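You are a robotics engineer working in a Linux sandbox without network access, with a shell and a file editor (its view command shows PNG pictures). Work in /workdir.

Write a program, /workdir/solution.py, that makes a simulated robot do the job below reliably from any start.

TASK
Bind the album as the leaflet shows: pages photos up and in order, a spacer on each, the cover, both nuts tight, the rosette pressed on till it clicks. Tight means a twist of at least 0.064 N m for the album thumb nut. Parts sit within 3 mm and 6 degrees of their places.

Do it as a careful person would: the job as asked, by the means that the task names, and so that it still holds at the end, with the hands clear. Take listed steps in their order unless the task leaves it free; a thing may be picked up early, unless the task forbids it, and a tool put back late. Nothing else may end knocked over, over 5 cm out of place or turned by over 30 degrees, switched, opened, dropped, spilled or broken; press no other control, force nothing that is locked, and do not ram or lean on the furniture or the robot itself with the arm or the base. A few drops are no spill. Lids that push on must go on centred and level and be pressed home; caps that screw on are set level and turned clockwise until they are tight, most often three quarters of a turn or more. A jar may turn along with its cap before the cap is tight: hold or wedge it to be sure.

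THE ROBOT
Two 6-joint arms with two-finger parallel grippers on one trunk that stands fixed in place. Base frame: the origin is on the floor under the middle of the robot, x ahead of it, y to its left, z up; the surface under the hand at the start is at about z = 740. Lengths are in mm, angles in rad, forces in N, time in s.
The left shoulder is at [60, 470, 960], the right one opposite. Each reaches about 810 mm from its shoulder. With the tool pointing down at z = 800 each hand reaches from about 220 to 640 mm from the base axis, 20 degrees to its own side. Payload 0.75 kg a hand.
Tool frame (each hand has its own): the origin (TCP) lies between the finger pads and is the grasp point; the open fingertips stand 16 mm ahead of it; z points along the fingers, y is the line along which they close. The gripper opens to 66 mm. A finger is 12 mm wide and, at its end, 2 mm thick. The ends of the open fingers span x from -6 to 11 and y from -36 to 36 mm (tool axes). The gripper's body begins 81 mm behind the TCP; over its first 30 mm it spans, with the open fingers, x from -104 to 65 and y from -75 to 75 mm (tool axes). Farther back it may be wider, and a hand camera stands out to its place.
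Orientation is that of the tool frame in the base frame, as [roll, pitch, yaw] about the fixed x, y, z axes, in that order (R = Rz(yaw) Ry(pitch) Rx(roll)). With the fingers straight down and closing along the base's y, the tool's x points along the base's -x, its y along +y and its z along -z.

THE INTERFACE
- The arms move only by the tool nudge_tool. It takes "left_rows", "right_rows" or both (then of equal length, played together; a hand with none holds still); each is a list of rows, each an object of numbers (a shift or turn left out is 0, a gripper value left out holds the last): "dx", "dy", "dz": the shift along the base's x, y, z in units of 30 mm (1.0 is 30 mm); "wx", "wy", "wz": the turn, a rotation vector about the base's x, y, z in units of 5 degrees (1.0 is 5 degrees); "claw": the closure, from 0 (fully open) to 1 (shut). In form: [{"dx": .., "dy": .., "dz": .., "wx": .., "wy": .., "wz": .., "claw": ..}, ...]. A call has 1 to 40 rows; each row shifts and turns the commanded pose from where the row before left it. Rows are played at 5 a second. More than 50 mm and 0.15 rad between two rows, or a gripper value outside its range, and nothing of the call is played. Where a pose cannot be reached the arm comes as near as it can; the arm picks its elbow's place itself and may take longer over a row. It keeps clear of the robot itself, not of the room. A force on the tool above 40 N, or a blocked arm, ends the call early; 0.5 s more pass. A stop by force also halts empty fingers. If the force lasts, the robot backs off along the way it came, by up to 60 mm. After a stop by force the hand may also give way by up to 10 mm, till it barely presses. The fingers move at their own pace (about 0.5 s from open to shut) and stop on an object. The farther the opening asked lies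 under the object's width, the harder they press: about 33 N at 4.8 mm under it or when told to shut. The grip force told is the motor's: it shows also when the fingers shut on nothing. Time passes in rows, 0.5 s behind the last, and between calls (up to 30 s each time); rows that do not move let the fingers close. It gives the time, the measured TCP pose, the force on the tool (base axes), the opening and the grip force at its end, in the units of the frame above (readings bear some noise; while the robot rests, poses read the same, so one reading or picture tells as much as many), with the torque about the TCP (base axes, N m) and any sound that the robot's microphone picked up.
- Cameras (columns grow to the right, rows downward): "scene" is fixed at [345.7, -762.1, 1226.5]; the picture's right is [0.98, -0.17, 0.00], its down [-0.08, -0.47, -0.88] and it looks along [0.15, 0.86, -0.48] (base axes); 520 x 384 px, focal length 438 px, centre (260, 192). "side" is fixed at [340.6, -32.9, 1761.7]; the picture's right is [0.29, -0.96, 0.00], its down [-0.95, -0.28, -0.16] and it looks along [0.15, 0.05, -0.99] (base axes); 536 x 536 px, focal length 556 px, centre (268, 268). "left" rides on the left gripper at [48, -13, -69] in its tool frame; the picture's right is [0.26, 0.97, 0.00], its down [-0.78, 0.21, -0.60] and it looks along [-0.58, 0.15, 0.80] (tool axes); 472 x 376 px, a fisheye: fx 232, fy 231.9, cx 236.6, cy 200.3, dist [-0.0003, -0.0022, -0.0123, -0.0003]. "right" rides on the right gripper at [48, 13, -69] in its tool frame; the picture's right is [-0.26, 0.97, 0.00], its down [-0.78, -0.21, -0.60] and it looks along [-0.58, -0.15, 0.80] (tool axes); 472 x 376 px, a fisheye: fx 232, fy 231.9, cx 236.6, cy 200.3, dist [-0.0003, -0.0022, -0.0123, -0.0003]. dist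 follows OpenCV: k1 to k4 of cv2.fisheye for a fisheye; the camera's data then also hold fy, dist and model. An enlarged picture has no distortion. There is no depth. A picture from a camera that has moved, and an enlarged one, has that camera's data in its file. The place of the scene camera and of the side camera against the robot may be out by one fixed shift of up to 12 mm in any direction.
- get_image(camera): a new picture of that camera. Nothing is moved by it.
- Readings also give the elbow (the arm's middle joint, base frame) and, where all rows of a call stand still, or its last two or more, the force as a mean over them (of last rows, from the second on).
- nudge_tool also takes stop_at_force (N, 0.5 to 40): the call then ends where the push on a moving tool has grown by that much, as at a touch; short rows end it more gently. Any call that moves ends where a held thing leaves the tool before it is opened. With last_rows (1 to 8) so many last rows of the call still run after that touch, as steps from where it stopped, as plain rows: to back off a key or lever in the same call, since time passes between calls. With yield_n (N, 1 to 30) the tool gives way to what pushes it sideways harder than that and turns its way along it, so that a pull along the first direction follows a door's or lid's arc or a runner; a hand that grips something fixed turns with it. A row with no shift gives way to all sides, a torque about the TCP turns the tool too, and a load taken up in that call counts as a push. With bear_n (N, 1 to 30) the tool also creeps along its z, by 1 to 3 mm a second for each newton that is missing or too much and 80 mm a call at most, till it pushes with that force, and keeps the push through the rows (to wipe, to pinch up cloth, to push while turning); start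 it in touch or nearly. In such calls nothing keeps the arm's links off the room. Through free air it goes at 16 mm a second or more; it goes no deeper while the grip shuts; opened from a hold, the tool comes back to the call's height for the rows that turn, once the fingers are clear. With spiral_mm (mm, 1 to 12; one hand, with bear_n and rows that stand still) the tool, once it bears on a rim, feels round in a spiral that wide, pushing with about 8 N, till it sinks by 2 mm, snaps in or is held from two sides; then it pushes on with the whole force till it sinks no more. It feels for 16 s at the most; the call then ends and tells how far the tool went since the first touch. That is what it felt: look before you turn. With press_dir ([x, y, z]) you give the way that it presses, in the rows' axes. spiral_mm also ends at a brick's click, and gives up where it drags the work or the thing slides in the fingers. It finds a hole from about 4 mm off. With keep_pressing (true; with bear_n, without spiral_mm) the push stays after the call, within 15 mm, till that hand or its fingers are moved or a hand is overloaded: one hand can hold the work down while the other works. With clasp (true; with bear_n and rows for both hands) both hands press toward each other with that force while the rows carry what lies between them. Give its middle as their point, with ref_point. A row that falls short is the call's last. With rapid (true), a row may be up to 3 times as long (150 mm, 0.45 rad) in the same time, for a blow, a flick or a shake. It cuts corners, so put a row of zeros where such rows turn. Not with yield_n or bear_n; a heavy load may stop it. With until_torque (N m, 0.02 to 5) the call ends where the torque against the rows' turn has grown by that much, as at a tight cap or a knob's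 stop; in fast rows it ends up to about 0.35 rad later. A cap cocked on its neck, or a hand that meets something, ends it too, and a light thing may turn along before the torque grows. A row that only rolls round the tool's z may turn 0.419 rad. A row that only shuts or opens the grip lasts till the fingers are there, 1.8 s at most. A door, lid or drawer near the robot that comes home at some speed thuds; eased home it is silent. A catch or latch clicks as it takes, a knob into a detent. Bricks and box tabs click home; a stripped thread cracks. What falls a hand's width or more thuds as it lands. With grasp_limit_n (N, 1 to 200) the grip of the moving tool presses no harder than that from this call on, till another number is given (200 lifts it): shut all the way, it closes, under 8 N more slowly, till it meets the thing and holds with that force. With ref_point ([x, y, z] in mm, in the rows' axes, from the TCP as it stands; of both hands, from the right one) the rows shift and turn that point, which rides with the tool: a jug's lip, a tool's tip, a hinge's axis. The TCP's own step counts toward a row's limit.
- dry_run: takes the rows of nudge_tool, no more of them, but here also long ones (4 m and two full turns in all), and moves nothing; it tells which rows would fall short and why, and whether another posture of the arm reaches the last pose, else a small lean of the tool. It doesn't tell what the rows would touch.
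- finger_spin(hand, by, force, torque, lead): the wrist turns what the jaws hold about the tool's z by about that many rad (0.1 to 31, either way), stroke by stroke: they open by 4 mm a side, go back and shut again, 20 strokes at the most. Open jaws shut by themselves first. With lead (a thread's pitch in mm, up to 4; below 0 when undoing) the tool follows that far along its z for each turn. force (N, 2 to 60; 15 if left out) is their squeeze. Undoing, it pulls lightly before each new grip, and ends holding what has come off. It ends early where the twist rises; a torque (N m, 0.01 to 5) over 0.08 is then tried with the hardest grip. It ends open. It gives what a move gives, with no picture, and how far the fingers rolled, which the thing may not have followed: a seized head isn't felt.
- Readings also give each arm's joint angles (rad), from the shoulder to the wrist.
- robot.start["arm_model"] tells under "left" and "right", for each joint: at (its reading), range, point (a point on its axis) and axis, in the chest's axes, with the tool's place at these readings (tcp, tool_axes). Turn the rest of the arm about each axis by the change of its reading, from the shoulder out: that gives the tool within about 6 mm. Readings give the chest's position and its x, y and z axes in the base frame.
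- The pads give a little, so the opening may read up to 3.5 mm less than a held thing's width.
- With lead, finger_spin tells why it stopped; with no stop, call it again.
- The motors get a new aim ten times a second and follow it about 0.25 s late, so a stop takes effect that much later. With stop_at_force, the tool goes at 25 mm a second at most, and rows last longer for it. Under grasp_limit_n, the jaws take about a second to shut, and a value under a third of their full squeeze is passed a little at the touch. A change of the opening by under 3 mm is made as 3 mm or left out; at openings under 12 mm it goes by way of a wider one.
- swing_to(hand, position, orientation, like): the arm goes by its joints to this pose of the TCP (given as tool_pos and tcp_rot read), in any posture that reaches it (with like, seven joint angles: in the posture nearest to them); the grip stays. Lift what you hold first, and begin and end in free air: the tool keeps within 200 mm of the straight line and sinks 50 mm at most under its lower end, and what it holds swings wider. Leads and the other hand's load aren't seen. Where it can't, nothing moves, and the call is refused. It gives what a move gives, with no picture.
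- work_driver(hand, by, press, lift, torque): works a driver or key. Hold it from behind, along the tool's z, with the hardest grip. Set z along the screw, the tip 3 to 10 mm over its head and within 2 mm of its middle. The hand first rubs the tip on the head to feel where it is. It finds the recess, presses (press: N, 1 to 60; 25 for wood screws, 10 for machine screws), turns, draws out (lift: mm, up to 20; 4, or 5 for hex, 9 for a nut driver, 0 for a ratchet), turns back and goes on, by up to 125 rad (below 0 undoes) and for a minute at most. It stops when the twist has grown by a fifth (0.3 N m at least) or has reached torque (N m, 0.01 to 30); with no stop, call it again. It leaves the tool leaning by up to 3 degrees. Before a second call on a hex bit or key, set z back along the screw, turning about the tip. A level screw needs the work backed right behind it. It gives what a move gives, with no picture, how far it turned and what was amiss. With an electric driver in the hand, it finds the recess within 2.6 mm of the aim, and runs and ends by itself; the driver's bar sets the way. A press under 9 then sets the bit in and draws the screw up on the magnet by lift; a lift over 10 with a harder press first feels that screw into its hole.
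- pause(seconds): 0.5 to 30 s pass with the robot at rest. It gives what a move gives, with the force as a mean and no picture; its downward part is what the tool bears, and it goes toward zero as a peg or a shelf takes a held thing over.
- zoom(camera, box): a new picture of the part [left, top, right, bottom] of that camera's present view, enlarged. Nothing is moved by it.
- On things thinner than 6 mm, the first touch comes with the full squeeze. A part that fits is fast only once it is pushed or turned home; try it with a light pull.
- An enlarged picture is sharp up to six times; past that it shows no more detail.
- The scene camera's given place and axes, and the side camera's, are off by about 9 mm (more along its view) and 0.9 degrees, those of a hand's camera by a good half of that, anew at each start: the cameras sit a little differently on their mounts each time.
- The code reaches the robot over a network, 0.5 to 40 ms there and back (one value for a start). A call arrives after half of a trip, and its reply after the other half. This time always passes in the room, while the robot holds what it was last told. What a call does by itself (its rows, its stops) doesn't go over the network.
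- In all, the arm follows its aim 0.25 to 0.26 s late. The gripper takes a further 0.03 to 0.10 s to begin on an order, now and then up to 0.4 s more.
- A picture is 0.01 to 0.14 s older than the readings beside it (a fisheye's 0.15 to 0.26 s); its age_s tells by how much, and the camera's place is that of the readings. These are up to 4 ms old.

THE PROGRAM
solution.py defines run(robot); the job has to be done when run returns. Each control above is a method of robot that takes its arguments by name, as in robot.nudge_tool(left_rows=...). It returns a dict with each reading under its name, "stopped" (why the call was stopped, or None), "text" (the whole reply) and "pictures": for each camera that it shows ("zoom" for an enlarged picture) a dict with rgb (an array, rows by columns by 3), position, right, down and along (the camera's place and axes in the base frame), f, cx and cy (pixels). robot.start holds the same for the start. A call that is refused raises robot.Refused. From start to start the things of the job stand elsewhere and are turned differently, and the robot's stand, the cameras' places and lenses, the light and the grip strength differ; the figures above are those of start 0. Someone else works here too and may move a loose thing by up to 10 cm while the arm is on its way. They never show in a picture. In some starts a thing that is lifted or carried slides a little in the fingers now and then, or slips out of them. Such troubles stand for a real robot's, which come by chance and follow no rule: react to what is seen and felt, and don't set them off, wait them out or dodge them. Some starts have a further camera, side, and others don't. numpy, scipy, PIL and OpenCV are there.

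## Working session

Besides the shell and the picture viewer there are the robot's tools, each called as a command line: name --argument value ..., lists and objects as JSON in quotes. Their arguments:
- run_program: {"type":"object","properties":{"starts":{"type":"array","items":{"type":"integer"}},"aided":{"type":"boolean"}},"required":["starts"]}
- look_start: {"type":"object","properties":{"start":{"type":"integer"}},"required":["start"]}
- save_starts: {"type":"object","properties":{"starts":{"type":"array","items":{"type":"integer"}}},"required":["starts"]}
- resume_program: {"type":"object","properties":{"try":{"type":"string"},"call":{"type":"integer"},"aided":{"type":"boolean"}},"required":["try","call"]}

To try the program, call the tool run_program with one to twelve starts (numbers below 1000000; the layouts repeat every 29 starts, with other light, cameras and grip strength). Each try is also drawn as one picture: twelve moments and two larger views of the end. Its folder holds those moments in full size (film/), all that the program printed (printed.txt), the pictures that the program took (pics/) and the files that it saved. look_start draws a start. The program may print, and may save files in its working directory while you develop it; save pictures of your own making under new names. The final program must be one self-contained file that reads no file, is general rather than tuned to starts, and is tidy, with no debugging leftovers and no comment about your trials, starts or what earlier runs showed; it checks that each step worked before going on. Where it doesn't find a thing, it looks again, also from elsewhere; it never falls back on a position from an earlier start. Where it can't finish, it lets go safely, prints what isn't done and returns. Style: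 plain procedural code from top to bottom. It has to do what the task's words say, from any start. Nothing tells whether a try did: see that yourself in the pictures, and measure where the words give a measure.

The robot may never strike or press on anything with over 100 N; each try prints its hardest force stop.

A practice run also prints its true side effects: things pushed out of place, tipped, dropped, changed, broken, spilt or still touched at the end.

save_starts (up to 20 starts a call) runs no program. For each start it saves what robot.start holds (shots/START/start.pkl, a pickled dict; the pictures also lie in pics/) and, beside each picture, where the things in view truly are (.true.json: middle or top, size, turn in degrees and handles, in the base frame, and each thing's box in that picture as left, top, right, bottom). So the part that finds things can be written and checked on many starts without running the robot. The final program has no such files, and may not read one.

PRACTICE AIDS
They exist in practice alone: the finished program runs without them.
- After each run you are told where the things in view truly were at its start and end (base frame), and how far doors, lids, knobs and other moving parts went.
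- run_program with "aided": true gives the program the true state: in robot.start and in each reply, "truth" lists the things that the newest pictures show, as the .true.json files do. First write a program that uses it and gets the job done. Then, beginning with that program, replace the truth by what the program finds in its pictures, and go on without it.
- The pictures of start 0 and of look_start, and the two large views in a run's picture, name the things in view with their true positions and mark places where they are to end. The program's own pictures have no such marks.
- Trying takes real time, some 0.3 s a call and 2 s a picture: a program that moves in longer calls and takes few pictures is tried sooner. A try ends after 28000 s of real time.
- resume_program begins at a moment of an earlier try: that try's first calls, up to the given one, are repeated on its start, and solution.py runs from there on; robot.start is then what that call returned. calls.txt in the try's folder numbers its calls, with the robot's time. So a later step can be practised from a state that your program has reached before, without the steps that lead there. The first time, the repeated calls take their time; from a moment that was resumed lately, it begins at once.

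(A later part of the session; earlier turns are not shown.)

```bash
cd /workdir; ls; wc -l a_core.py b_see.py c_plan.py d_work.py dbg.py solution.py; cat build.sh; nproc
```

```text
__pycache__
a_core.py
a_core_v1.py
b_see.py
base0.py
build.sh
c_plan.py
d_work.py
d_work_v1.py
d_work_v2.py
dbg.py
e1.py
e2.py
e3.py
exp.py
exp0.py
jj.py
kin.py
lib.py
m.py
mont.py
pics
plot.py
res.py
rr.py
runs
shots
sol_keep.py
solution.py
start0
summ.py
t1.py
t10.py
t11.py
t12.py
t13.py
t14.py
t15.py
t16.py
t17.py
t18.py
t19.pkl
t19.py
t2.py
t20.py
t21.py
t22.py
t23.py
t24.py
t25.py
t26.py
t27.py
t28.py
t29.py
t3.pkl
t3.py
t30.py
t31.py
t32.py
t4.py
t5.py
t6.py
t7.py
t8.py
t9.py
tplan.py
v
vis0.py
vis1.py
vv.py
   567 a_core.py
   146 b_see.py
   146 c_plan.py
   534 d_work.py
    77 dbg.py
  1470 solution.py
  2940 total
#!/bin/bash
cat "$@" dbg.py > solution.py; python3 -m py_compile solution.py
2
```

```bash
cd /workdir; cat a_core.py
```

```text
from types import SimpleNamespace

import cv2
import numpy as np
from scipy import ndimage, optimize
from scipy.spatial.transform import Rotation

BOARD_HALF = np.array([160.0, 380.0])
BOARD_HEIGHT = 746.0
TABLE = -6.0
ASKEW = -2.0
GRID = 25.4
BROWN = np.array([115.0, 83.0, 56.0])
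UP = np.array([0.0, 0.0, 1.0])
TURNING = [0, 1, 3, 4, 5, 6]
SAG = np.array([0, 23, 10, 0, 0, 0]) / 1000
BAND = np.array([2.5, 15, 8, 3, 3, 3]) / 1000
RUN_UP = np.array([5, 20, 18, 12, 12, 12]) / 1000
STIFFNESS = np.array([43, 265, 227, 10, 70, 10])
SAFE = 64.0
PIXEL = 2.0
HANDOVER = 6.0
POST_X, POST_Y, POST_TOP = 40.0, 20.0, 38.0
STUD_Y = -8.5
PITCH = 0.8
TIGHT = 0.12
LEANS = (0, 10, 18, 25, 31, 36, 39, 42, 44)
PAGE_ORDER = ("red", "cream", "green", "pink", "blue")

world = SimpleNamespace(robot=None, arms={}, things=[], rails=[], jig=None, album=None, stack=3.0,
                        snapped=False, view=None, in_hand=None)


class Trouble(Exception):
    """Something that the program cannot put right."""


# ---------------------------------------------------------------- geometry

def rot(vector):
    return cv2.Rodrigues(np.array(vector, float))[0]


def frame(axes, place):
    pose = np.eye(4)
    pose[:3, :3], pose[:3, 3] = axes, place
    return pose


def flat(x, y, z, yaw=0.0):
    return frame(rot([0, 0, yaw]), [x, y, z])


def inv(pose):
    return frame(pose[:3, :3].T, -pose[:3, :3].T @ pose[:3, 3])


def apply(pose, points):
    return np.asarray(points, float) @ pose[:3, :3].T + pose[:3, 3]


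def gap(start, end):
    """Shift and rotation vector that lead from one pose to another."""
    return np.r_[end[:3, 3] - start[:3, 3], Rotation.from_matrix(end[:3, :3] @ start[:3, :3].T).as_rotvec()]


def shifted(pose, step):
    return frame(rot(step[3:]) @ pose[:3, :3], pose[:3, 3] + step[:3])


def raised(pose, height):
    return frame(pose[:3, :3], pose[:3, 3] + height * UP)


def heading(pose):
    return np.arctan2(pose[1, 0], pose[0, 0])


def wrap(angle):
    return (angle + np.pi) % (2 * np.pi) - np.pi


def leaning(place, yaw, lean):
    """Tool pose with the fingers pointing down and, by lean degrees, toward yaw; the camera is on top."""
    return frame(rot([0, 0, yaw]) @ rot([0, -np.radians(lean), 0]) @ np.diag([1.0, -1.0, -1.0]), place)


def angle_about(axis, u, v):
    return np.arctan2(np.linalg.det([axis, u, v]), u @ v - (axis @ u) * (axis @ v))


# -------------------------------------------------------------- kinematics

def forward(arm, q):
    pose = np.eye(4)
    for axis, point, turn in zip(arm.axes, arm.points, q - arm.at):
        axes = rot(axis * turn)
        pose = pose @ frame(axes, point - axes @ point)
    return pose @ arm.home


def inverse(arm, pose):
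    """Joint angles for a pose as the motors read it, elbow up; the arm stretches toward what is too far."""
    axes, (shoulder, elbow, wrist) = arm.axes, arm.points[[1, 2, 4]]
    motion = pose @ inv(arm.home)
    goal, upper, fore = apply(motion, wrist) - shoulder, shoulder - elbow, wrist - elbow
    bend = angle_about(axes[2], fore, upper)
    cosine = (upper @ upper + fore @ fore - goal @ goal) / 2 / np.linalg.norm(upper) / np.linalg.norm(fore)
    d = np.zeros(6)
    d[2] = bend - np.sign(bend) * np.arccos(np.clip(cosine, -1, 1))
    d[0] = angle_about(axes[0], wrist - shoulder, goal)
    d[1] = angle_about(axes[1], rot(axes[2] * d[2]) @ fore - upper, goal @ rot(axes[0] * d[0]))
    rest = (rot(axes[0] * d[0]) @ rot(axes[1] * d[1]) @ rot(axes[2] * d[2])).T @ motion[:3, :3]
    bend = angle_about(axes[4], axes[5], axes[3])
    d[4] = bend - np.sign(bend) * np.arccos(np.clip(axes[3] @ rest @ axes[5], -1, 1))
    d[3] = angle_about(axes[3], rot(axes[4] * d[4]) @ axes[5], rest @ axes[5])
    d[5] = angle_about(axes[5], axes[4], (rot(axes[3] * d[3]) @ rot(axes[4] * d[4])).T @ rest @ axes[4])
    return wrap(arm.at + d)


def tip_pose(arm, q=None, calib=None):
    """True pose of the point between the fingertips, in the board's frame."""
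    q, calib = arm.q if q is None else q, arm.calib if calib is None else calib
    return frame(rot(calib[3:6]), calib[:3]) @ forward(arm, q + calib[6:12]) @ flat(*calib[12:])


def joints_for(arm, tip):
    calib = arm.calib
    return inverse(arm, inv(frame(rot(calib[3:6]), calib[:3])) @ tip @ flat(*-calib[12:])) - calib[6:12]


def read_pose(reply, name):
    return frame(Rotation.from_euler('xyz', reply[name + '_tcp_rot']).as_matrix(), reply[name + '_tool_pos'])


def note(reply):
    """Takes both arms' state from a reply; joint and tool readings are merged."""
    for name, arm in world.arms.items():
        q = np.array(reply[name + '_joint angles'])[TURNING]
        pose, weight = forward(arm, q), np.repeat([1 / 0.2, 1 / 0.0007], 3)
        slope = np.array([gap(pose, forward(arm, q + 1e-3 * e)) * weight / 1e-3 for e in np.eye(6)])
        arm.q = q + np.linalg.solve(slope @ slope.T + np.eye(6) / 0.0007 ** 2,
                                    slope @ (gap(pose, read_pose(reply, name)) * weight))
        arm.opening = reply[name + '_opening']
    world.snapped |= any(line.startswith('heard') and ('snap' in line or 'click' in line)
                         for line in reply.get('text', '').splitlines())
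    return reply


def make_arm(start, name):
    model = start['arm_model'][name]
    chest = frame(np.array(start['chest axes']).T, start['chest position'])
    axes = np.array(model['axis'])[TURNING] @ chest[:3, :3].T
    tool = Rotation.from_matrix(np.array(model['tool_axes']).T).as_matrix()
    return SimpleNamespace(
        name=name, side=1 if name == 'left' else -1, axes=axes / np.linalg.norm(axes, axis=1)[:, None],
        points=apply(chest, np.array(model['point'])[TURNING]), at=np.array(model['at'])[TURNING],
        limits=np.array(model['range'])[TURNING], home=chest @ frame(tool, model['tcp']),
        calib=np.r_[0, 0, -BOARD_HEIGHT, np.zeros(9), 1, 0, 14.5],
        spread=np.diag(np.r_[60, 60, 5, 0.004, 0.004, 0.1, [0.03] * 6, 2, 1, 2] ** 2),
        felt=[(np.full(6, 9), np.full(6, way), SAG - way * BAND) for way in (1, -1)],
        q=None, aim=None, sure=False, parked=False, held=None, opening=None, mount=None, seen_at=None, gain=np.ones(3))


# ------------------------------------------------------------------ motion

def play(arm, aims, openings, **options):
    """Sends the motors through a list of joint aims, one a row. A stop leaves their aim unknown."""
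    rows, pose = [], forward(arm, arm.aim)
    for aim, opening in zip(aims, openings):
        aim = np.clip(aim, arm.limits[:, 0] + 0.01, arm.limits[:, 1] - 0.01)
        step, pose = gap(pose, forward(arm, aim)), forward(arm, aim)
        count = int(max(np.linalg.norm(step[:3]) / 48, np.linalg.norm(step[3:]) / 0.145)) + 1
        values = (np.r_[step[:3] / 30, np.degrees(step[3:]) / 5] / count).tolist()
        values += [] if opening is None else [float(1 - opening / 66)]
        rows += [dict(zip(('dx', 'dy', 'dz', 'wx', 'wy', 'wz', 'claw'), values))] * count
    for first in range(0, len(rows), 40):
        reply = note(world.robot.nudge_tool(**{arm.name + '_rows': rows[first:first + 40]}, yield_n=30, **options))
        arm.aim, arm.sure = aim, arm.sure and not reply['stopped']
        if reply['stopped']:
            arm.aim = arm.q - hang(arm, arm.q)[0]
            break
    return reply


def hang(arm, q):
    """How far each joint sags from its aim, and its dead band, as felt in postures like this one."""
    postures, ways, lags = np.array(arm.felt).transpose(1, 0, 2)
    weight = abs(ways) * (0.03 + np.exp(-((postures - q)[:, :3] ** 2).sum(1, keepdims=True) / 0.1))
    ahead, back = ((weight * lags * side).sum(0) / (weight * side).sum(0) for side in (ways > 0, ways < 0))
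    return (ahead + back) / 2, np.maximum(back - ahead, 0) / 2


def spaced(arm, path, pace, turn=0.09):
    """Postures along a path of postures, about pace mm apart, with a gentle start and end."""
    poses = [forward(arm, q) for q in path]
    steps = [gap(a, b) for a, b in zip(poses, poses[1:])]
    length = [max(np.linalg.norm(s[:3]) / pace, np.linalg.norm(s[3:]) / turn, abs(d).max() / turn / 2, 1e-6)
              for s, d in zip(steps, np.diff(path, axis=0))]
    marks = np.r_[0, np.cumsum(length)]
    share = np.linspace(0, 1, int(marks[-1] * 1.5) + 3)[1:]
    share = share * share * (3 - 2 * share)
    return list(np.array([np.interp(share * marks[-1], marks, joint) for joint in np.transpose(path)]).T)


def aims_for(arm, postures):
    """Motor aims that make up for sag and friction along postures, and the way each joint last went."""
    aims, way, last = [], np.zeros(6), arm.q
    for q in postures:
        moved = abs(q - last) > 0.0015
        way, last = np.where(moved, np.sign(q - last), way), np.where(moved, q, last)
        sag, band = hang(arm, q)
        aims.append(q - sag + way * band)
    return aims, way


def follow(arm, postures, free=True, opening=None, after=0, **options):
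    """Goes through postures and ends with the joints at ease. In free air it learns how they hang."""
    aims, way = aims_for(arm, postures)
    start, end = arm.q, postures[-1]
    openings = [None] * after + [opening] * (len(aims) + 3 - after)
    reply = play(arm, aims + [aims[-1]] * 2 + [end - hang(arm, end)[0]], openings, **options)
    if free and arm.sure:
        moved = np.ptp([start] + postures, axis=0) > 0.004
        arm.felt.append((arm.q, way * moved * (aims[-1] < arm.limits[:, 1] - 0.01), arm.q - aims[-1]))
    return reply


def swing(arm, q):
    """Goes to a posture through free air; this also makes the motors' aim known."""
    pose = forward(arm, q)
    try:
        reply = note(world.robot.swing_to(
            hand=arm.name, position=pose[:3, 3].tolist(), like=np.insert(q, 2, 0).tolist(),
            orientation=Rotation.from_matrix(pose[:3, :3]).as_euler('xyz').tolist()))
    except world.robot.Refused as e:
        print('  REFUSED', e)
        return
    arm.aim, arm.sure = q, not reply['stopped']


def line(arm, start, goal):
    """Postures along a short straight move. The elbow's friction costs most, so the others stand in for it."""
    here, path, others = tip_pose(arm, start), [start], np.delete(np.eye(6), 2, 0)
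    weight = np.repeat([10, 200], 3)
    for share in np.linspace(0, 1, 5)[1:]:
        q, target = path[-1], shifted(here, gap(here, goal) * share)
        for _ in range(2):
            pose = tip_pose(arm, q)
            slope = np.array([gap(pose, tip_pose(arm, q + 1e-3 * e)) * weight / 1e-3 for e in others])
            q = q + np.linalg.solve(slope @ slope.T + 400 * np.eye(5), slope @ (gap(pose, target) * weight)) @ others
        path.append(q)
    if np.linalg.norm(gap(tip_pose(arm, q), goal)[3:]) > 0.025:
        return [start] + [joints_for(arm, shifted(here, gap(here, goal) * share)) for share in (0.25, 0.5, 0.75, 1)]
    return path


def glide(arm, goal, pace=5, **options):
    """A short straight move of the fingertips."""
    return follow(arm, spaced(arm, line(arm, arm.q, goal), pace), **options)


def come_down(arm, goal, bias=0, depth=0):
    """Comes down on a pose with all joints on the move, which repeats best, and goes depth mm on.

    Returns the bias on the joints that would have met the pose."""
    onward = line(arm, joints_for(arm, goal), raised(goal, -max(depth, 8)))
    start = onward[0] - np.where(onward[-1] - onward[0] < -0.002, -RUN_UP, RUN_UP)
    postures = spaced(arm, [arm.q, start + bias], 8)
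    postures += spaced(arm, np.array([start] + onward[:5 if depth else 1]) + bias, 4)
    follow(arm, postures, free=False)
    return bias + onward[0] - arm.q


def crossing(arm, start, end):
    """Postures that lead by the joints from one to another, with the tool never under the line between."""
    heights = np.linspace(tip_pose(arm, start)[2, 3], tip_pose(arm, end)[2, 3], 12)
    path = np.linspace(start, end, 12)
    for q, height in zip(path, heights):
        for _ in range(2):
            z = tip_pose(arm, q)[2, 3]
            q[1] += 0.01 * (height - z) / (tip_pose(arm, q + [0, 0.01, 0, 0, 0, 0])[2, 3] - z)
    return list(path)


def travel(arm, goal, height=SAFE, opening=None):
    """Rises to a safe height, crosses over and comes down on a pose."""
    here, end = tip_pose(arm), joints_for(arm, goal)
    lift = line(arm, arm.q, raised(here, max(height - here[2, 3], 0)))
    drop = line(arm, end, raised(goal, max(height - goal[2, 3], 8)))[::-1]
    if not arm.sure:
        follow(arm, spaced(arm, line(arm, arm.q, raised(here, max(height + 30 - here[2, 3], 0))), 12))
        swing(arm, arm.q)
        lift = [arm.q]
    rise = spaced(arm, lift, 12) if height - here[2, 3] > 3 else []
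    follow(arm, rise + spaced(arm, crossing(arm, lift[-1], drop[0]), 36, 0.12) + spaced(arm, drop, 12),
           opening=opening, after=len(rise))
    if arm.sure:
        swing(arm, arm.aim)


def grip(arm, opening, limit=200):
    claw = float(np.clip(1 - opening / 66, 0, 1))
    return note(world.robot.nudge_tool(**{arm.name + '_rows': [{'claw': claw}, {}]}, grasp_limit_n=limit))


def feel_friction(arm):
    """Feels each joint's dead band by coming to one posture from both sides."""
    middle = arm.q
    for way in (1, -1, 1, -1):
        far = middle - way * np.array([12, 45, -30, 15, 15, 15]) / 1000
        follow(arm, spaced(arm, [arm.q, far], 25) + spaced(arm, [far, middle], 10))


# ----------------------------------------------------------------- cameras

def given_pose(picture):
    axes = np.array([picture['right'], picture['down'], picture['along']]).T
    return frame(Rotation.from_matrix(axes).as_matrix(), picture['position'])


def project(picture, points):
    """Pixels of points given in the camera's frame."""
    off_axis = np.hypot(points[..., 0], points[..., 1]) + 1e-9
    angle = np.arctan2(off_axis, points[..., 2])
    if 'dist' in picture:
        radius = angle * np.polyval(np.r_[picture['dist'][::-1], 1], angle ** 2)
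    else:
        radius = np.tan(angle)
    scale = np.where(angle < 1.06, radius, 50) / off_axis
    return np.stack([picture['f'] * scale * points[..., 0] + picture['cx'] - 0.5,
                     picture.get('fy', picture['f']) * scale * points[..., 1] + picture['cy'] - 0.5], -1)


def rays(picture, pixels):
    """Directions, in the camera's frame, of fisheye pixels."""
    plane = (pixels + 0.5 - [picture['cx'], picture['cy']]) / [picture['f'], picture['fy']]
    radius = np.linalg.norm(plane, axis=-1, keepdims=True) + 1e-9
    angle = radius
    for _ in range(4):
        angle = radius / np.polyval(np.r_[picture['dist'][::-1], 1], angle ** 2)
    return np.concatenate([plane / radius * np.sin(angle), np.cos(angle)], -1)


def sample(image, picture, pose, points):
    """Image values at points of a thing whose pose in the camera's frame is given; NaN out of view."""
    pixels = project(picture, apply(pose, points)).astype(np.float32).reshape(len(points), -1, 2)
    values = cv2.remap(image, pixels[..., 0], pixels[..., 1], cv2.INTER_CUBIC,
                       borderMode=cv2.BORDER_CONSTANT, borderValue=[np.nan] * 4)
    return values.reshape(points.shape[:-1] + image.shape[2:])


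def profiles(image, picture, pose, points, along, across, offsets, width):
    """Image values on short lines across an edge, each averaged along the edge."""
    spots = (points[:, None, None] + across[:, None, None] * offsets[:, None, None]
             + along[:, None, None] * np.linspace(-width, width, 7)[:, None])
    return sample(image, picture, pose, spots).mean(2)


def peaks(scores, offsets):
    """Place and height of each row's highest peak; no height where it lies at the row's end."""
    scores = np.nan_to_num(scores)
    index, rows = np.clip(scores.argmax(1), 1, len(offsets) - 2), np.arange(len(scores))
    a, b, c = scores[rows, index - 1], scores[rows, index], scores[rows, index + 1]
    shift = np.clip(0.5 * (a - c) / np.minimum(a - 2 * b + c, -1e-9), -1, 1)
    return offsets[index] + shift * (offsets[1] - offsets[0]), b * (b >= a) * (b >= c)


def fit_lines(picture, pose_of, prior, spread, guess, points, along, found, noise):
    """Adjusts parameters till a model's edges pass through the points found on them.

    Returns the parameters, their covariance and each point's miss in pixels."""
    pixels = project(picture, apply(pose_of(guess), found))
    weight, steps = np.linalg.inv(spread), np.sqrt(np.diag(spread)) * 1e-3
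    for _ in range(5):
        pose = pose_of(guess)
        model = project(picture, apply(pose, points))
        normal = (project(picture, apply(pose, points + 0.3 * along)) - model)[:, ::-1] * [1, -1]
        normal /= np.linalg.norm(normal, axis=1, keepdims=True) + 1e-9
        miss = ((pixels - model) * normal).sum(1)
        slope = np.array([((project(picture, apply(pose_of(guess + step), points)) - model) * normal).sum(1)
                          for step in np.diag(steps)]) / steps[:, None]
        scale = max(noise, 1.5 * np.median(abs(miss)))
        trust = slope / (scale * (1 + (miss / scale) ** 2)) ** 2
        information = trust @ slope.T + weight
        guess = guess + np.linalg.solve(information, trust @ miss + weight @ (prior - guess))
    return guess, np.linalg.inv(information), miss


def segments(*lines):
    """Points, about so many mm apart, and directions along (start, end, spacing) lines."""
    points, along = [], []
    for start, end, spacing in lines:
        run = np.subtract(end, start, dtype=float)
        count = max(1, round(np.linalg.norm(run) / spacing))
        points += [start + run * (k + 0.5) / count for k in range(count)]
        along += [run / np.linalg.norm(run)] * count
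    return np.array(points), np.array(along)


# ------------------------------------------------------------- calibration

def calibrate_mount(arm):
    """Finds where the hand's camera sits, from the open fingers' outline against the bare table."""
    picture = world.robot.zoom(camera=arm.name, box=[120, 80, 360, 272])['pictures']['zoom']
    nominal = inv(forward(arm, arm.q) @ flat(*arm.calib[12:])) @ given_pose(picture)
    lines = []
    for side in (1, -1):
        a, b, c, d, e = (np.array([[11.0, 12.3, -27.4], [4.9, 1.45, 0], [4.9, 0.15, 0], [-4.9, 0.05, 0],
                                   [-14.2, 2.55, -27.4]]) + [0, arm.opening / 2, 0]) * [1, side, 1]
        lines += [(*pair[::side], 1.5) for pair in ((a, b), (c, d), (d, e))]
    points, along = segments(*lines)
    grey = picture['rgb'].astype(np.float32).mean(2)
    grey /= np.percentile(grey, 75)
    across = np.cross(points - nominal[:3, 3], along)
    across /= np.linalg.norm(across, axis=1, keepdims=True)
    shifts = np.mgrid[-16:17:2, -16:17:2, -16:17:2].reshape(3, -1).T
    outside, inside = (sample(np.minimum(grey, 0.6), picture, inv(nominal), points + across * d - shifts[:, None])
                       for d in (1.2, -1.2))
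    shift = np.r_[shifts[np.nan_to_num(outside - inside).sum(1).argmax()], 0, 0, 0]
    spread = np.diag(np.repeat([6.0, 0.008], 3) ** 2)
    for reach in (3, 1.5, 1):
        offsets = np.linspace(-reach, reach, 31)
        values = profiles(grey, picture, inv(shifted(nominal, shift)), points, along, across, offsets, 0.4)
        offset, height = peaks(np.gradient(values, axis=1), offsets)
        ok = height > 0.02
        if ok.sum() < 30:
            return False
        shift, _, miss = fit_lines(picture, lambda s: inv(shifted(nominal, s)), np.zeros(6), spread, shift,
                                   points[ok], along[ok], (points + across * offset[:, None])[ok], 0.5)
    arm.mount = shifted(nominal, shift)
    print('mount', arm.name, shift.round(3), (abs(miss) < 1).sum(), len(points), np.median(abs(miss)))
    return (abs(miss) < 1).sum() > 0.7 * len(points)


def board_in_camera(arm, calib=None):
    return inv(tip_pose(arm, calib=calib) @ arm.mount)


def find_board(arm):
    """From high up, fits the board's outline; the board's frame is then the frame of all poses."""
    picture = world.robot.get_image(camera=arm.name)['pictures'][arm.name]
    rgb = cv2.GaussianBlur(picture['rgb'].astype(np.float32), (0, 0), 0.8) + 1
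    bright = rgb.min(2)
    rgb /= np.median(rgb[(bright > np.percentile(bright, 75)) & (bright < np.percentile(bright, 92))], axis=0)
    red, green, blue = rgb.transpose(2, 0, 1)
    brown = (red > 1.12 * green) & (red < 1.7 * green) & (green > 1.1 * blue) & (green < 1.8 * blue) & (red > 0.2)
    labels, count = ndimage.label(ndimage.binary_opening(brown, iterations=2))
    if not count:
        return False
    board = labels == np.bincount(labels[brown & (labels > 0)]).argmax()
    arm.gain = (BROWN / np.median(picture['rgb'][board], axis=0)).astype(np.float32)
    rim = ndimage.binary_dilation(board) & ~ndimage.binary_fill_holes(board)
    hull = cv2.fillConvexPoly(np.zeros(rim.shape, np.uint8), cv2.convexHull(cv2.findNonZero(board.astype(np.uint8))), 1)
    rim &= ndimage.maximum_filter(blue * (hull == 0), 7) > 0.5
    if rim.sum() < 200:
        return False
    directions = rays(picture, np.argwhere(rim)[:, ::-1])

    def on_board(calib):
        camera = inv(board_in_camera(arm, calib))
        ways = directions @ camera[:3, :3].T
        return camera[:2, 3] - ways[:, :2] * camera[2, 3] / np.minimum(ways[:, 2:], -0.1)

    start, sigma = arm.calib.copy(), np.sqrt(np.diag(arm.spread))
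    corners = cv2.boxPoints(cv2.minAreaRect(on_board(start).astype(np.float32)))
    short = min(corners[1] - corners[0], corners[2] - corners[1], key=np.linalg.norm)
    base = inv(flat(*corners.mean(0), 0, np.arctan(short[1] / short[0]))) @ frame(rot(start[3:6]), start[:3])
    start[:6] = gap(np.eye(4), base)
    fit = optimize.least_squares(
        lambda d: np.r_[(abs(on_board(start + d * sigma)) - BOARD_HALF).max(1) / 3, d], np.zeros(15), loss='soft_l1')
    arm.calib = start + fit.x * sigma
    print('board', arm.name, rim.sum(), np.median(abs(fit.fun)), arm.calib.round(3))
    if not locate(arm, picture).locked:
        return False
    print('rim', np.percentile(abs((abs(on_board(arm.calib)) - BOARD_HALF).max(1)), [50, 75, 90]))
    return np.percentile(abs((abs(on_board(arm.calib)) - BOARD_HALF).max(1)), 88) < 10


def grid_lines():
    lines = [([i * GRID, (j + 0.1) * GRID, 0], [i * GRID, (j + 0.9) * GRID, 0], 10)
             for i in range(-6, 7) for j in range(-14, 14)]
    lines += [([(i + 0.1) * GRID, j * GRID, 0], [(i + 0.9) * GRID, j * GRID, 0], 10)
              for i in range(-6, 6) for j in range(-14, 15)]
    return segments(*lines)


GRID_POINTS, GRID_ALONG = grid_lines()


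def finger_points(opening, depths):
    """Corners of the two fingers' cross-sections at these depths behind their tips."""
    d = np.array(depths, float)[:, None]
    corners = np.stack([[4.9, 4.9, -4.9, -4.9] + d * [0.22, 0.22, -0.34, -0.34],
                        [0, 1.5, 1.5, 0] + d * [0.05, 0.4, 0.4, 0.08] + opening / 2, -d * [1, 1, 1, 1]], -1)
    return [corners.reshape(-1, 3) * [1, side, 1] for side in (1, -1)]


def without_fingers(arm, picture, rgb):
    """The picture with NaN where the fingers hide the view."""
    hidden = np.zeros(rgb.shape[:2], np.uint8)
    for finger in finger_points(arm.opening, np.arange(0, 81, 10)):
        pixels = project(picture, apply(inv(arm.mount), finger)).round().astype(np.int32)
        for first in range(0, len(pixels) - 4, 4):
            cv2.fillConvexPoly(hidden, cv2.convexHull(pixels[first:first + 8]), 1)
    return np.where(ndimage.binary_dilation(hidden, iterations=2)[..., None], np.nan, rgb).astype(np.float32)


def locate(arm, picture):
    """Corrects the arm's calibration by the grid on the board; gives the picture with its true pose."""
    rgb = picture['rgb'].astype(np.float32)
    soft = cv2.GaussianBlur(rgb, (0, 0), 0.8) + 1
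    pose = board_in_camera(arm)
    ratio = np.log(soft * arm.gain / BROWN)
    level = ratio.mean(2)
    bare = (abs(ratio - level[..., None]).max(2) < 0.13) & (level > -0.8) & (level < 0.4)
    ridges = np.clip(cv2.GaussianBlur(level, (0, 0), 0.3) - cv2.GaussianBlur(level, (0, 0), 2.2), -0.1, 0.1)
    ridges = (ridges * ndimage.binary_erosion(bare, iterations=2)).astype(np.float32)
    moved = 0 if arm.seen_at is None else np.linalg.norm(arm.q - arm.seen_at)
    spread = arm.spread + np.diag(np.r_[0.2, 0.2, 0.1, 0, 0, 0.0005, [0.0005 + 0.004 * moved] * 6, 0, 0, 0] ** 2)
    across = np.cross(UP, GRID_ALONG)
    pixels = project(picture, apply(pose, GRID_POINTS))
    sharp = np.linalg.norm(project(picture, apply(pose, GRID_POINTS + across)) - pixels, axis=1) > 0.45
    shown = sharp & (pixels > 3).all(1) & (pixels < np.array(rgb.shape[1::-1]) - 4).all(1)
    points, along, across = GRID_POINTS[shown], GRID_ALONG[shown], across[shown]
    calib, locked = arm.calib, False
    for reach in (12, 6, 3, 1.5) if len(points) > 30 else ():
        offsets = np.linspace(-reach, reach, int(reach * 6) + 5)
        offset, height = peaks(profiles(ridges, picture, board_in_camera(arm, calib), points, along, across,
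                                        offsets, 3), offsets)
        ok, locked = height > 0.006, False
        if ok.sum() < 30:
            break
        calib, after, miss = fit_lines(picture, lambda c: board_in_camera(arm, c), arm.calib, spread, calib,
                                       points[ok], along[ok], (points + across * offset[:, None])[ok], 0.4)
        good = abs(miss) < 0.4
        locked = good.mean() > 0.6 and abs(along[ok][good, :2]).sum(0).min() > 12
    if locked:
        if np.linalg.norm(gap(tip_pose(arm), tip_pose(arm, calib=calib))[:3]) > 4: print('  locate', arm.name, good.sum(), good.mean().round(2), np.median(abs(miss)).round(2), (gap(tip_pose(arm), tip_pose(arm, calib=calib)) * [1, 1, 1, 1000, 1000, 1000]).round(1))
        arm.calib, arm.spread, arm.seen_at = calib, after, arm.q
    else:
        print('  NOLOCK', arm.name)
    return SimpleNamespace(picture=picture, rgb=without_fingers(arm, picture, rgb * arm.gain),
                           board=board_in_camera(arm), tip=tip_pose(arm), locked=locked)


def look(arm):
    return locate(arm, world.robot.get_image(camera=arm.name)['pictures'][arm.name])


def set_up(arm):
    """Turns the hand camera-side up and calibrates it on the fingers and on the board."""
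    for x, y in ((270, 190), (230, 280), (250, 110)):
        swing(arm, joints_for(arm, leaning([x, arm.side * y, 110], 0, 30)))
        grip(arm, 66)
        if calibrate_mount(arm):
            break
    else:
        raise Trouble('the fingers of the %s hand could not be made out' % arm.name)
    base = arm.calib
    for x, y in ((420, 100), (380, 180), (470, 40)):
        arm.calib = base
        swing(arm, joints_for(arm, leaning([x, arm.side * y, 190], 0, 33)))
        note(world.robot.pause(seconds=0.5))
        if find_board(arm):
            return feel_friction(arm)
    raise Trouble('the board could not be found')
```

```bash
cd /workdir; cat b_see.py c_plan.py
```

```text
# ---------------------------------------------------------- finding things

COLOURS = {'red': (190, 46, 58), 'cream': (214, 197, 160), 'green': (102, 135, 87), 'pink': (222, 150, 152),
           'blue': (62, 86, 130), 'tan': (200, 162, 110), 'grey': (62, 56, 50)}


def circle(x, y, z, radius, count):
    angles = np.linspace(0, 2 * np.pi, count, endpoint=False)
    out = np.stack([np.cos(angles), np.sin(angles), 0 * angles], -1)
    return [x, y, z] + radius * out, np.cross(UP, out)


def card(half, thick, zones, holes_y=20, height=None, turns=1, squeeze=20):
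    """A flat part: x runs along it, y toward its spine, z up from its underside."""
    x, y = half
    lines = segments(*[((-s * (x - 4), -s * y, thick), (s * (x - 4), -s * y, thick), 4) for s in (1, -1)],
                     *[((s * x, -s * (y - 2), thick), (s * x, s * (y - 2), thick), 2) for s in (1, -1)])
    holes = [circle(side * POST_X, holes_y, thick, 2.9, 10) for side in (1, -1) if holes_y is not None]
    return SimpleNamespace(half=np.array(half, float), height=height or thick, zones=zones, turns=turns, round=False,
                           edges=[np.concatenate(part) for part in zip(lines, *holes)], holes_y=holes_y, squeeze=squeeze,
                           slack=1)


def disc(radius, height, colour, slack, *rims):
    return SimpleNamespace(half=np.array([radius, radius], float), height=height, turns=24, round=True, squeeze=15,
                           zones=[(colour, (radius, -radius, radius), None)], slack=slack,
                           edges=[np.concatenate(part) for part in zip(*(circle(0, 0, z, r, 40) for r, z in rims))])


def page(colour):
    return card((60, 28), 2, [(colour, (60, -28, 28), (46, -21.5, 7))], height=5)


KINDS = {colour + ' page': page(colour) for colour in PAGE_ORDER} | {
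    'spacer': card((60, 8), 3, [('tan', (60, -8, 8), None)], holes_y=0, turns=2, squeeze=28),
    'front cover': card((61, 29), 3, [('red', (61, 10.5, 29), None), ('grey', (61, -29, 10.5), None)], height=8,
                        squeeze=26),
    'back cover': card((61, 29), 3, [('grey', (61, -29, 29), None)], holes_y=None, height=POST_TOP),
    'nut': disc(9, 11.5, 'brass', 1, (8.5, 11.5)),
    'rosette': disc(15, 12, 'red', 1.8, (14.7, 6), (5.3, 10.5))}


def likeness(rgb, colour, on_board):
    """How much each pixel looks like a colour, in light or in shade."""
    if colour == 'brass':
        red, green, blue = np.moveaxis(rgb, -1, 0)
        yellow = np.clip(((2 * green - red - blue) / (green + 40) - 0.08) / 0.08, 0, 1) * (red > 0.97 * green)
        return np.maximum(yellow, on_board & (green > 0.95 * red) & (green > 190))
    ratio = np.log((np.maximum(rgb, 0) + 3) / np.add(COLOURS[colour], 3))
    level = ratio.mean(-1)
    hue = np.linalg.norm(ratio - level[..., None], axis=-1) / (0.33 if colour in ('red', 'blue') else 0.17)
    own = np.exp(-hue ** 4) * (level > (-0.95 if colour == 'cream' else -1.4)) * (level < 0.5)
    if colour == 'tan':
        level = np.nan_to_num(level, nan=-3)
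        own *= ~on_board | (level - ndimage.grey_opening(level, 13) > 0.22)
    return own


def stencil(kind, zone, yaw):
    """Weights that add up a colour inside a zone of a part and take off that around it."""
    reach = (np.hypot(*kind.half) + 8) // PIXEL * PIXEL
    u, v = np.mgrid[-reach:reach + 1:PIXEL, -reach:reach + 1:PIXEL]
    x, y = u * np.cos(yaw) + v * np.sin(yaw), v * np.cos(yaw) - u * np.sin(yaw)

    def outside(half, low, high):
        return np.hypot(x, y) - half if kind.round else np.maximum(abs(x) - half, np.maximum(low - y, y - high))

    distance = outside(*zone[1])
    if zone[2]:
        distance = np.maximum(distance, -outside(*zone[2]))
    inner, outer = np.clip(-distance / PIXEL, 0, 1), np.clip(distance / PIXEL, 0, 1) * (distance < 8)
    return (inner / inner.sum() - 1.4 * outer / outer.sum()).astype(np.float32)


def search(view, kind, plane, reach, any_turn=True):
    """Poses near plane, and level with it, at which a view shows a kind of thing: (score, pose), best first."""
    span = (reach + np.hypot(*kind.half) + 8) // PIXEL * PIXEL
    u, v = np.mgrid[-span:span + 1:PIXEL, -span:span + 1:PIXEL]
    points = np.stack([u, v, 0 * u + kind.edges[0][0, 2]], -1)
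    rgb = sample(cv2.GaussianBlur(view.rgb, (5, 5), 1), view.picture, view.board @ plane, points)
    place, unseen = apply(plane, points), np.isnan(rgb[..., 0])
    on_board = (abs(place[..., :2]) < BOARD_HALF + 3).all(-1) & (place[..., 2] < 16)
    maps = [np.where(unseen, 0.3, likeness(rgb, zone[0], on_board)).astype(np.float32) for zone in kind.zones]
    yaws = [0] if kind.round else np.radians(np.arange(0, 360 / kind.turns, 6) if any_turn else np.arange(-8, 9, 4))
    scores = np.array([np.mean([cv2.filter2D(own, -1, stencil(kind, zone, yaw))
                                for own, zone in zip(maps, kind.zones)], 0) for yaw in yaws])
    best, found = scores.max(0) * (np.hypot(u, v) <= reach), []
    while best.max() > 0.3 and len(found) < 8:
        at = np.unravel_index(best.argmax(), best.shape)
        pose = flat(u[at], v[at], 0, yaws[scores[(slice(None), *at)].argmax()])
        found.append((best[at], plane @ pose))
        best[(abs(apply(inv(pose), points)[..., :2]) < 1.6 * kind.half + 4).all(-1)] = 0
    return found


def refine(view, kind, pose, lift, tilt, slide=True):
    """Fits a thing's edges, its height free by about lift mm and its tilt by tilt rad.

    Returns the pose and the share of the edges in view that lie where they should."""
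    points, along = kind.edges
    across, guess = np.cross(along, UP), np.zeros(7)
    spread = np.diag(np.r_[4, 4, lift, np.broadcast_to(tilt, 2), 1e-4 if kind.round else 0.06, 0.2] ** 2)
    image = np.log(np.maximum(view.rgb, 0) + 25)

    def pose_of(p):
        return view.board @ pose @ frame(rot(p[3:6]) * np.r_[1 + p[6] / kind.half, 1], p[:3])

    if slide and not kind.round:
        ends, offsets = abs(across[:, 0]) > 0.7, np.arange(-16, 16.1, 0.5)
        values = profiles(image, view.picture, pose_of(guess), points[ends], along[ends],
                          np.tile([1.0, 0, 0], (ends.sum(), 1)), offsets, 0.8)
        slope = np.nan_to_num(np.linalg.norm(np.gradient(values, axis=1), axis=-1))
        fit = ndimage.gaussian_filter1d(np.minimum(slope, 0.15).sum(0), 1.5) * np.exp(-(offsets / 30) ** 2)
        pose = pose @ flat(offsets[fit.argmax()], 0, 0)
    for reach in (4, 2.5, 1.5, 1.2):
        offsets = np.arange(-reach, reach + 0.01, 0.2)
        values = profiles(image, view.picture, pose_of(guess), points, along, across, offsets, 0.8)
        seen = np.isfinite(values).all((1, 2))
        slope = np.linalg.norm(ndimage.gaussian_filter1d(values, 1.5, axis=1, order=1, mode='nearest'), axis=-1)
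        offset, height = peaks(slope * np.exp(-0.3 * (offsets / reach) ** 2), offsets)
        ok = seen & (height > 0.015)
        if ok.sum() < 10:
            return pose, 0
        guess, _, miss = fit_lines(view.picture, pose_of, np.zeros(7), spread, guess, points[ok], along[ok],
                                   (points + across * offset[:, None])[ok], 0.5)
    return pose @ frame(rot(guess[3:6]), guess[:3]), (abs(miss) < kind.slack).sum() / seen.sum()


def find_brass(view, place):
    """The middle of the tip of a post or of the stud, looked for near a place: (place, score)."""
    plane = flat(*place)
    camera = inv(view.board @ plane)[:3, 3]
    points = np.moveaxis(np.mgrid[-12:12.1:0.2, -12:12.1:0.2, 0:1][..., 0], 0, -1)
    red, green, blue = np.moveaxis(sample(view.rgb, view.picture, view.board @ plane, points), -1, 0) + 8
    glare = ndimage.binary_dilation((green > 205) & (green > 0.96 * red) & (green > 1.05 * blue), iterations=4)
    brass = np.maximum(np.clip((green / blue - 1.45) / 0.35, 0, 1), glare)
    patch = points[25:-25, 25:-25, :2]
    distances = [np.linalg.norm(patch - camera[:2] * depth / (camera[2] + depth), axis=-1) - radius
                 for depth, radius in [(0, 1.8)] + [(depth, 2.4) for depth in range(2, 20)]]
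    inner, outer = np.min(distances[:4], 0) < 0, (np.min(distances[:4], 0) < 1.5) & (np.min(distances, 0) > 0)
    weights = (inner / inner.sum() - outer / outer.sum()).astype(np.float32)
    scores = cv2.matchTemplate(np.nan_to_num(brass, nan=0.2).astype(np.float32), weights, cv2.TM_CCORR)
    at = np.unravel_index(scores.argmax(), scores.shape)
    return apply(plane, np.r_[(np.array(at) - 25) * 0.2, 0]), scores[at]


# ---------------------------------------------------------------- planning

def base_pose(arm):
    """Pose of the robot's base in the board's frame."""
    return frame(rot(arm.calib[3:6]), arm.calib[:3])


def floor_under(pose):
    return 0.0 if (abs(pose[:2, 3]) < BOARD_HALF).all() else TABLE


def obstacles(but):
    """Boxes (pose, half sizes, top) round all that stands up from the board, but for one thing."""
    boxes = [(thing.pose, thing.kind.half, thing.pose[2, 3] + thing.kind.height)
             for thing in world.things if thing is not but and thing.pose is not None and not thing.bound]
    boxes += world.rails + [(world.jig, (69, 38), 8), (np.eye(4), BOARD_HALF, -2)]
    boxes += [(world.album, (61, 29), world.stack + 5)]
    boxes += [(world.album @ flat(side * POST_X, POST_Y, 0), (9, 9), POST_TOP + 8) for side in (1, -1)]
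    return np.array([inv(box[0]) for box in boxes]), np.array([box[1] for box in boxes]), np.array([b[2] for b in boxes])


def intrusion(points, boxes, margin):
    """How deep points reach into the boxes, widened by a margin."""
    poses, halves, tops = boxes
    local = np.einsum('bij,pj->bpi', poses[:, :2, :3], points) + poses[:, None, :2, 3]
    depth = np.minimum((halves[:, None] + margin - abs(local)).min(2), 3 * (tops[:, None] + 1 - points[:, 2]))
    return max(depth.max(), 0)


def crowding(arm, tip, opening, boxes):
    """How deep the hand would reach into things. What lies off the board's sides counts as a wall."""
    body = [[x, y, -95] for x in (-104, -60, 0, 65) for y in (-22, 22)] + [[-20, y, -95] for y in (-75, 75)]
    points = apply(tip, np.concatenate(finger_points(opening, [0, 5, 10, 18, 30, 45, 60, 80]) + [body]))
    free = np.maximum(BOARD_HALF + (10, 60), abs(tip[:2, 3]) + 26)
    beyond = np.max([points[:, 0] - free[0], abs(points[:, 1]) - free[1], base_pose(arm)[0, 3] + 200 - points[:, 0]], 0)
    return max(intrusion(points, boxes, 5), np.minimum(beyond, 92 - points[:, 2]).max())


def strain(arm, tip):
    """How awkward a pose is for an arm; infinite where the arm cannot take it."""
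    q = joints_for(arm, tip)
    room = np.minimum(q - arm.limits[:, 0], arm.limits[:, 1] - q)
    if room[1] < 0.025 or room[2] < 0.2 or room[[3, 5]].min() < 0.1 or q[4] < 0.1:
        return np.inf
    return (max(0.2 - room[1], 0) / 0.08) ** 2 + (max(0.35 - q[4], 0) / 0.12) ** 2 + (q[5] > 0)


def easiest(place, leans):
    """The arm, and its pose, that puts its fingertips at a place with the least strain."""
    options = [(arm, leaning(place, yaw, lean)) for arm in world.arms.values() for lean in leans
               for yaw in np.radians(np.arange(-60, 61, 10))]
    return min(options, key=lambda option: strain(*option) + option[0].parked + abs(heading(option[1])))


def round_grasp(post, yaw, lean, offset=0):
    """Where the fingertips go to turn a nut on a post."""
    dip = 4.9 * np.sin(np.radians(lean))
    return flat(*post[:2], POST_TOP - 3, yaw) @ leaning([offset + 1.2 * dip, 0, dip], 0, lean)


def stroke_yaws(arm, post, lean):
    """The longest clockwise run of yaws, up to a quarter turn, through which a hand can go round a post."""
    best, run = [], []
    for yaw in np.radians(np.arange(141, -142, -3)):
        run = run + [yaw] if strain(arm, round_grasp(post, yaw, lean)) < 4.6 else []
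        best = max(best, run, key=len)
    return best[max(len(best) - 31, 0) // 2:][:31]


def opening_for(kind):
    return min(2 * kind.half[1] + 14, 66)


def grasp_pose(kind, pose, hold):
    """Where the fingertips go to take a thing that lies at a pose, with a hold of (lean, offset, turn)."""
    lean, offset, turn = hold
    floor, dip = floor_under(pose @ flat(offset, 0, 0)), 4.9 * np.sin(np.radians(lean))
    lowest = 2.5 if kind.round else max(-3, floor + 0.3 - pose[2, 3])
    return pose @ leaning([offset + 0.6 * dip * kind.round, 0, lowest + dip], turn, lean)


def holds(kind):
    """The ways to hold a kind of thing, each with what speaks against it."""
    return {(lean, offset, turn): ((lean - 31) / 14) ** 2 + (max(lean - 37, 0) / 4) ** 2 + (offset / 22) ** 2
            for lean in LEANS for offset in ((0,) if kind.round else (0, -12, -24, -34))
            for turn in ((0, np.pi) if kind.turns == 1 else (0,))}


def best_turn(arm, kind, pose, hold, boxes):
    """Of the poses in which a thing looks the same, the easiest for a hold: (cost, pose)."""
    options = []
    for yaw in np.arange(kind.turns) * 2 * np.pi / kind.turns:
        turned = pose @ flat(0, 0, 0, yaw)
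        tip = grasp_pose(kind, turned, hold)
        cost = strain(arm, tip)
        if cost < np.inf and boxes:
            cost += crowding(arm, tip, opening_for(kind), boxes) ** 2 / 3
        options.append((cost + 0.2 * abs(heading(tip)), turned))
    return min(options, key=lambda option: option[0])


def free_spots(kind, boxes):
    """Bare places between the arms where a thing can be put down flat."""
    base = base_pose(world.arms['left'])
    cover = np.mgrid[-1:1:21j, -1:1:9j, 0:1].reshape(3, -1).T * np.r_[kind.half, 0]
    edge, spots = -BOARD_HALF[0], []
    for yaw in (0,) if kind.round else (0, -0.45, 0.45, -0.9, 0.9):
        length = abs(apply(flat(0, 0, 0, yaw), cover)[:, 0]).max()
        for x in edge + np.array([35, 65, 95, 130, -length - 12, -length - 40]):
            for y in base[1, 3] + np.arange(-120, 121, 12 if yaw == 0 and not kind.round else 24):
                spot = flat(x, y, 0 if x > edge else TABLE, yaw)
                if not intrusion(apply(spot, cover), boxes, 9):
                    spots.append(spot)
    return spots


def plan(thing, cost_at_goal, set_down=False):
    """Chooses the arm and the hold for a thing, and a spot to leave it at where one arm cannot do all.

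    cost_at_goal(arm, hold) tells how awkward the work at the album would be. Returns (arm, hold, pose, spot)."""
    kind, boxes, options = thing.kind, obstacles(thing), holds(thing.kind)
    takes, gives = [], []
    for arm in world.arms.values():
        for hold, cost in options.items():
            take, pose = best_turn(arm, kind, thing.pose, hold, boxes)
            takes.append((cost + take, arm, hold, pose))
            gives.append(cost_at_goal(arm, hold))
    best = min(((take[0] + give + 100 * set_down, *take[1:], None) for take, give in zip(takes, gives)),
               key=lambda option: option[0])
    if best[0] > HANDOVER:
        firsts = sorted(takes, key=lambda take: take[0])[:4]
        seconds = sorted(((give + options[take[2]], *take[1:3]) for take, give in zip(takes, gives)),
                         key=lambda second: second[0])[:4]
        for spot in free_spots(kind, boxes):
            later = HANDOVER + (spot[2, 3] < 0) + min(cost + best_turn(arm, kind, spot, hold, boxes)[0]
                                                      for cost, arm, hold in seconds)
            for cost, arm, hold, pose in firsts:
                if cost + later < best[0]:
                    put, turned = best_turn(arm, kind, spot, hold, boxes)
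                    best = min(best, (cost + later + put, arm, hold, pose, turned), key=lambda option: option[0])
    print('  plan', thing.name, round(best[0], 1), best[1].name, best[2], np.degrees(heading(best[3])).round(), None if best[4] is None else (best[4][:3, 3].round(), np.degrees(heading(best[4])).round()))
    if best[0] == np.inf:
        raise Trouble('the %s is out of reach' % thing.name)
    return best[1:]
```

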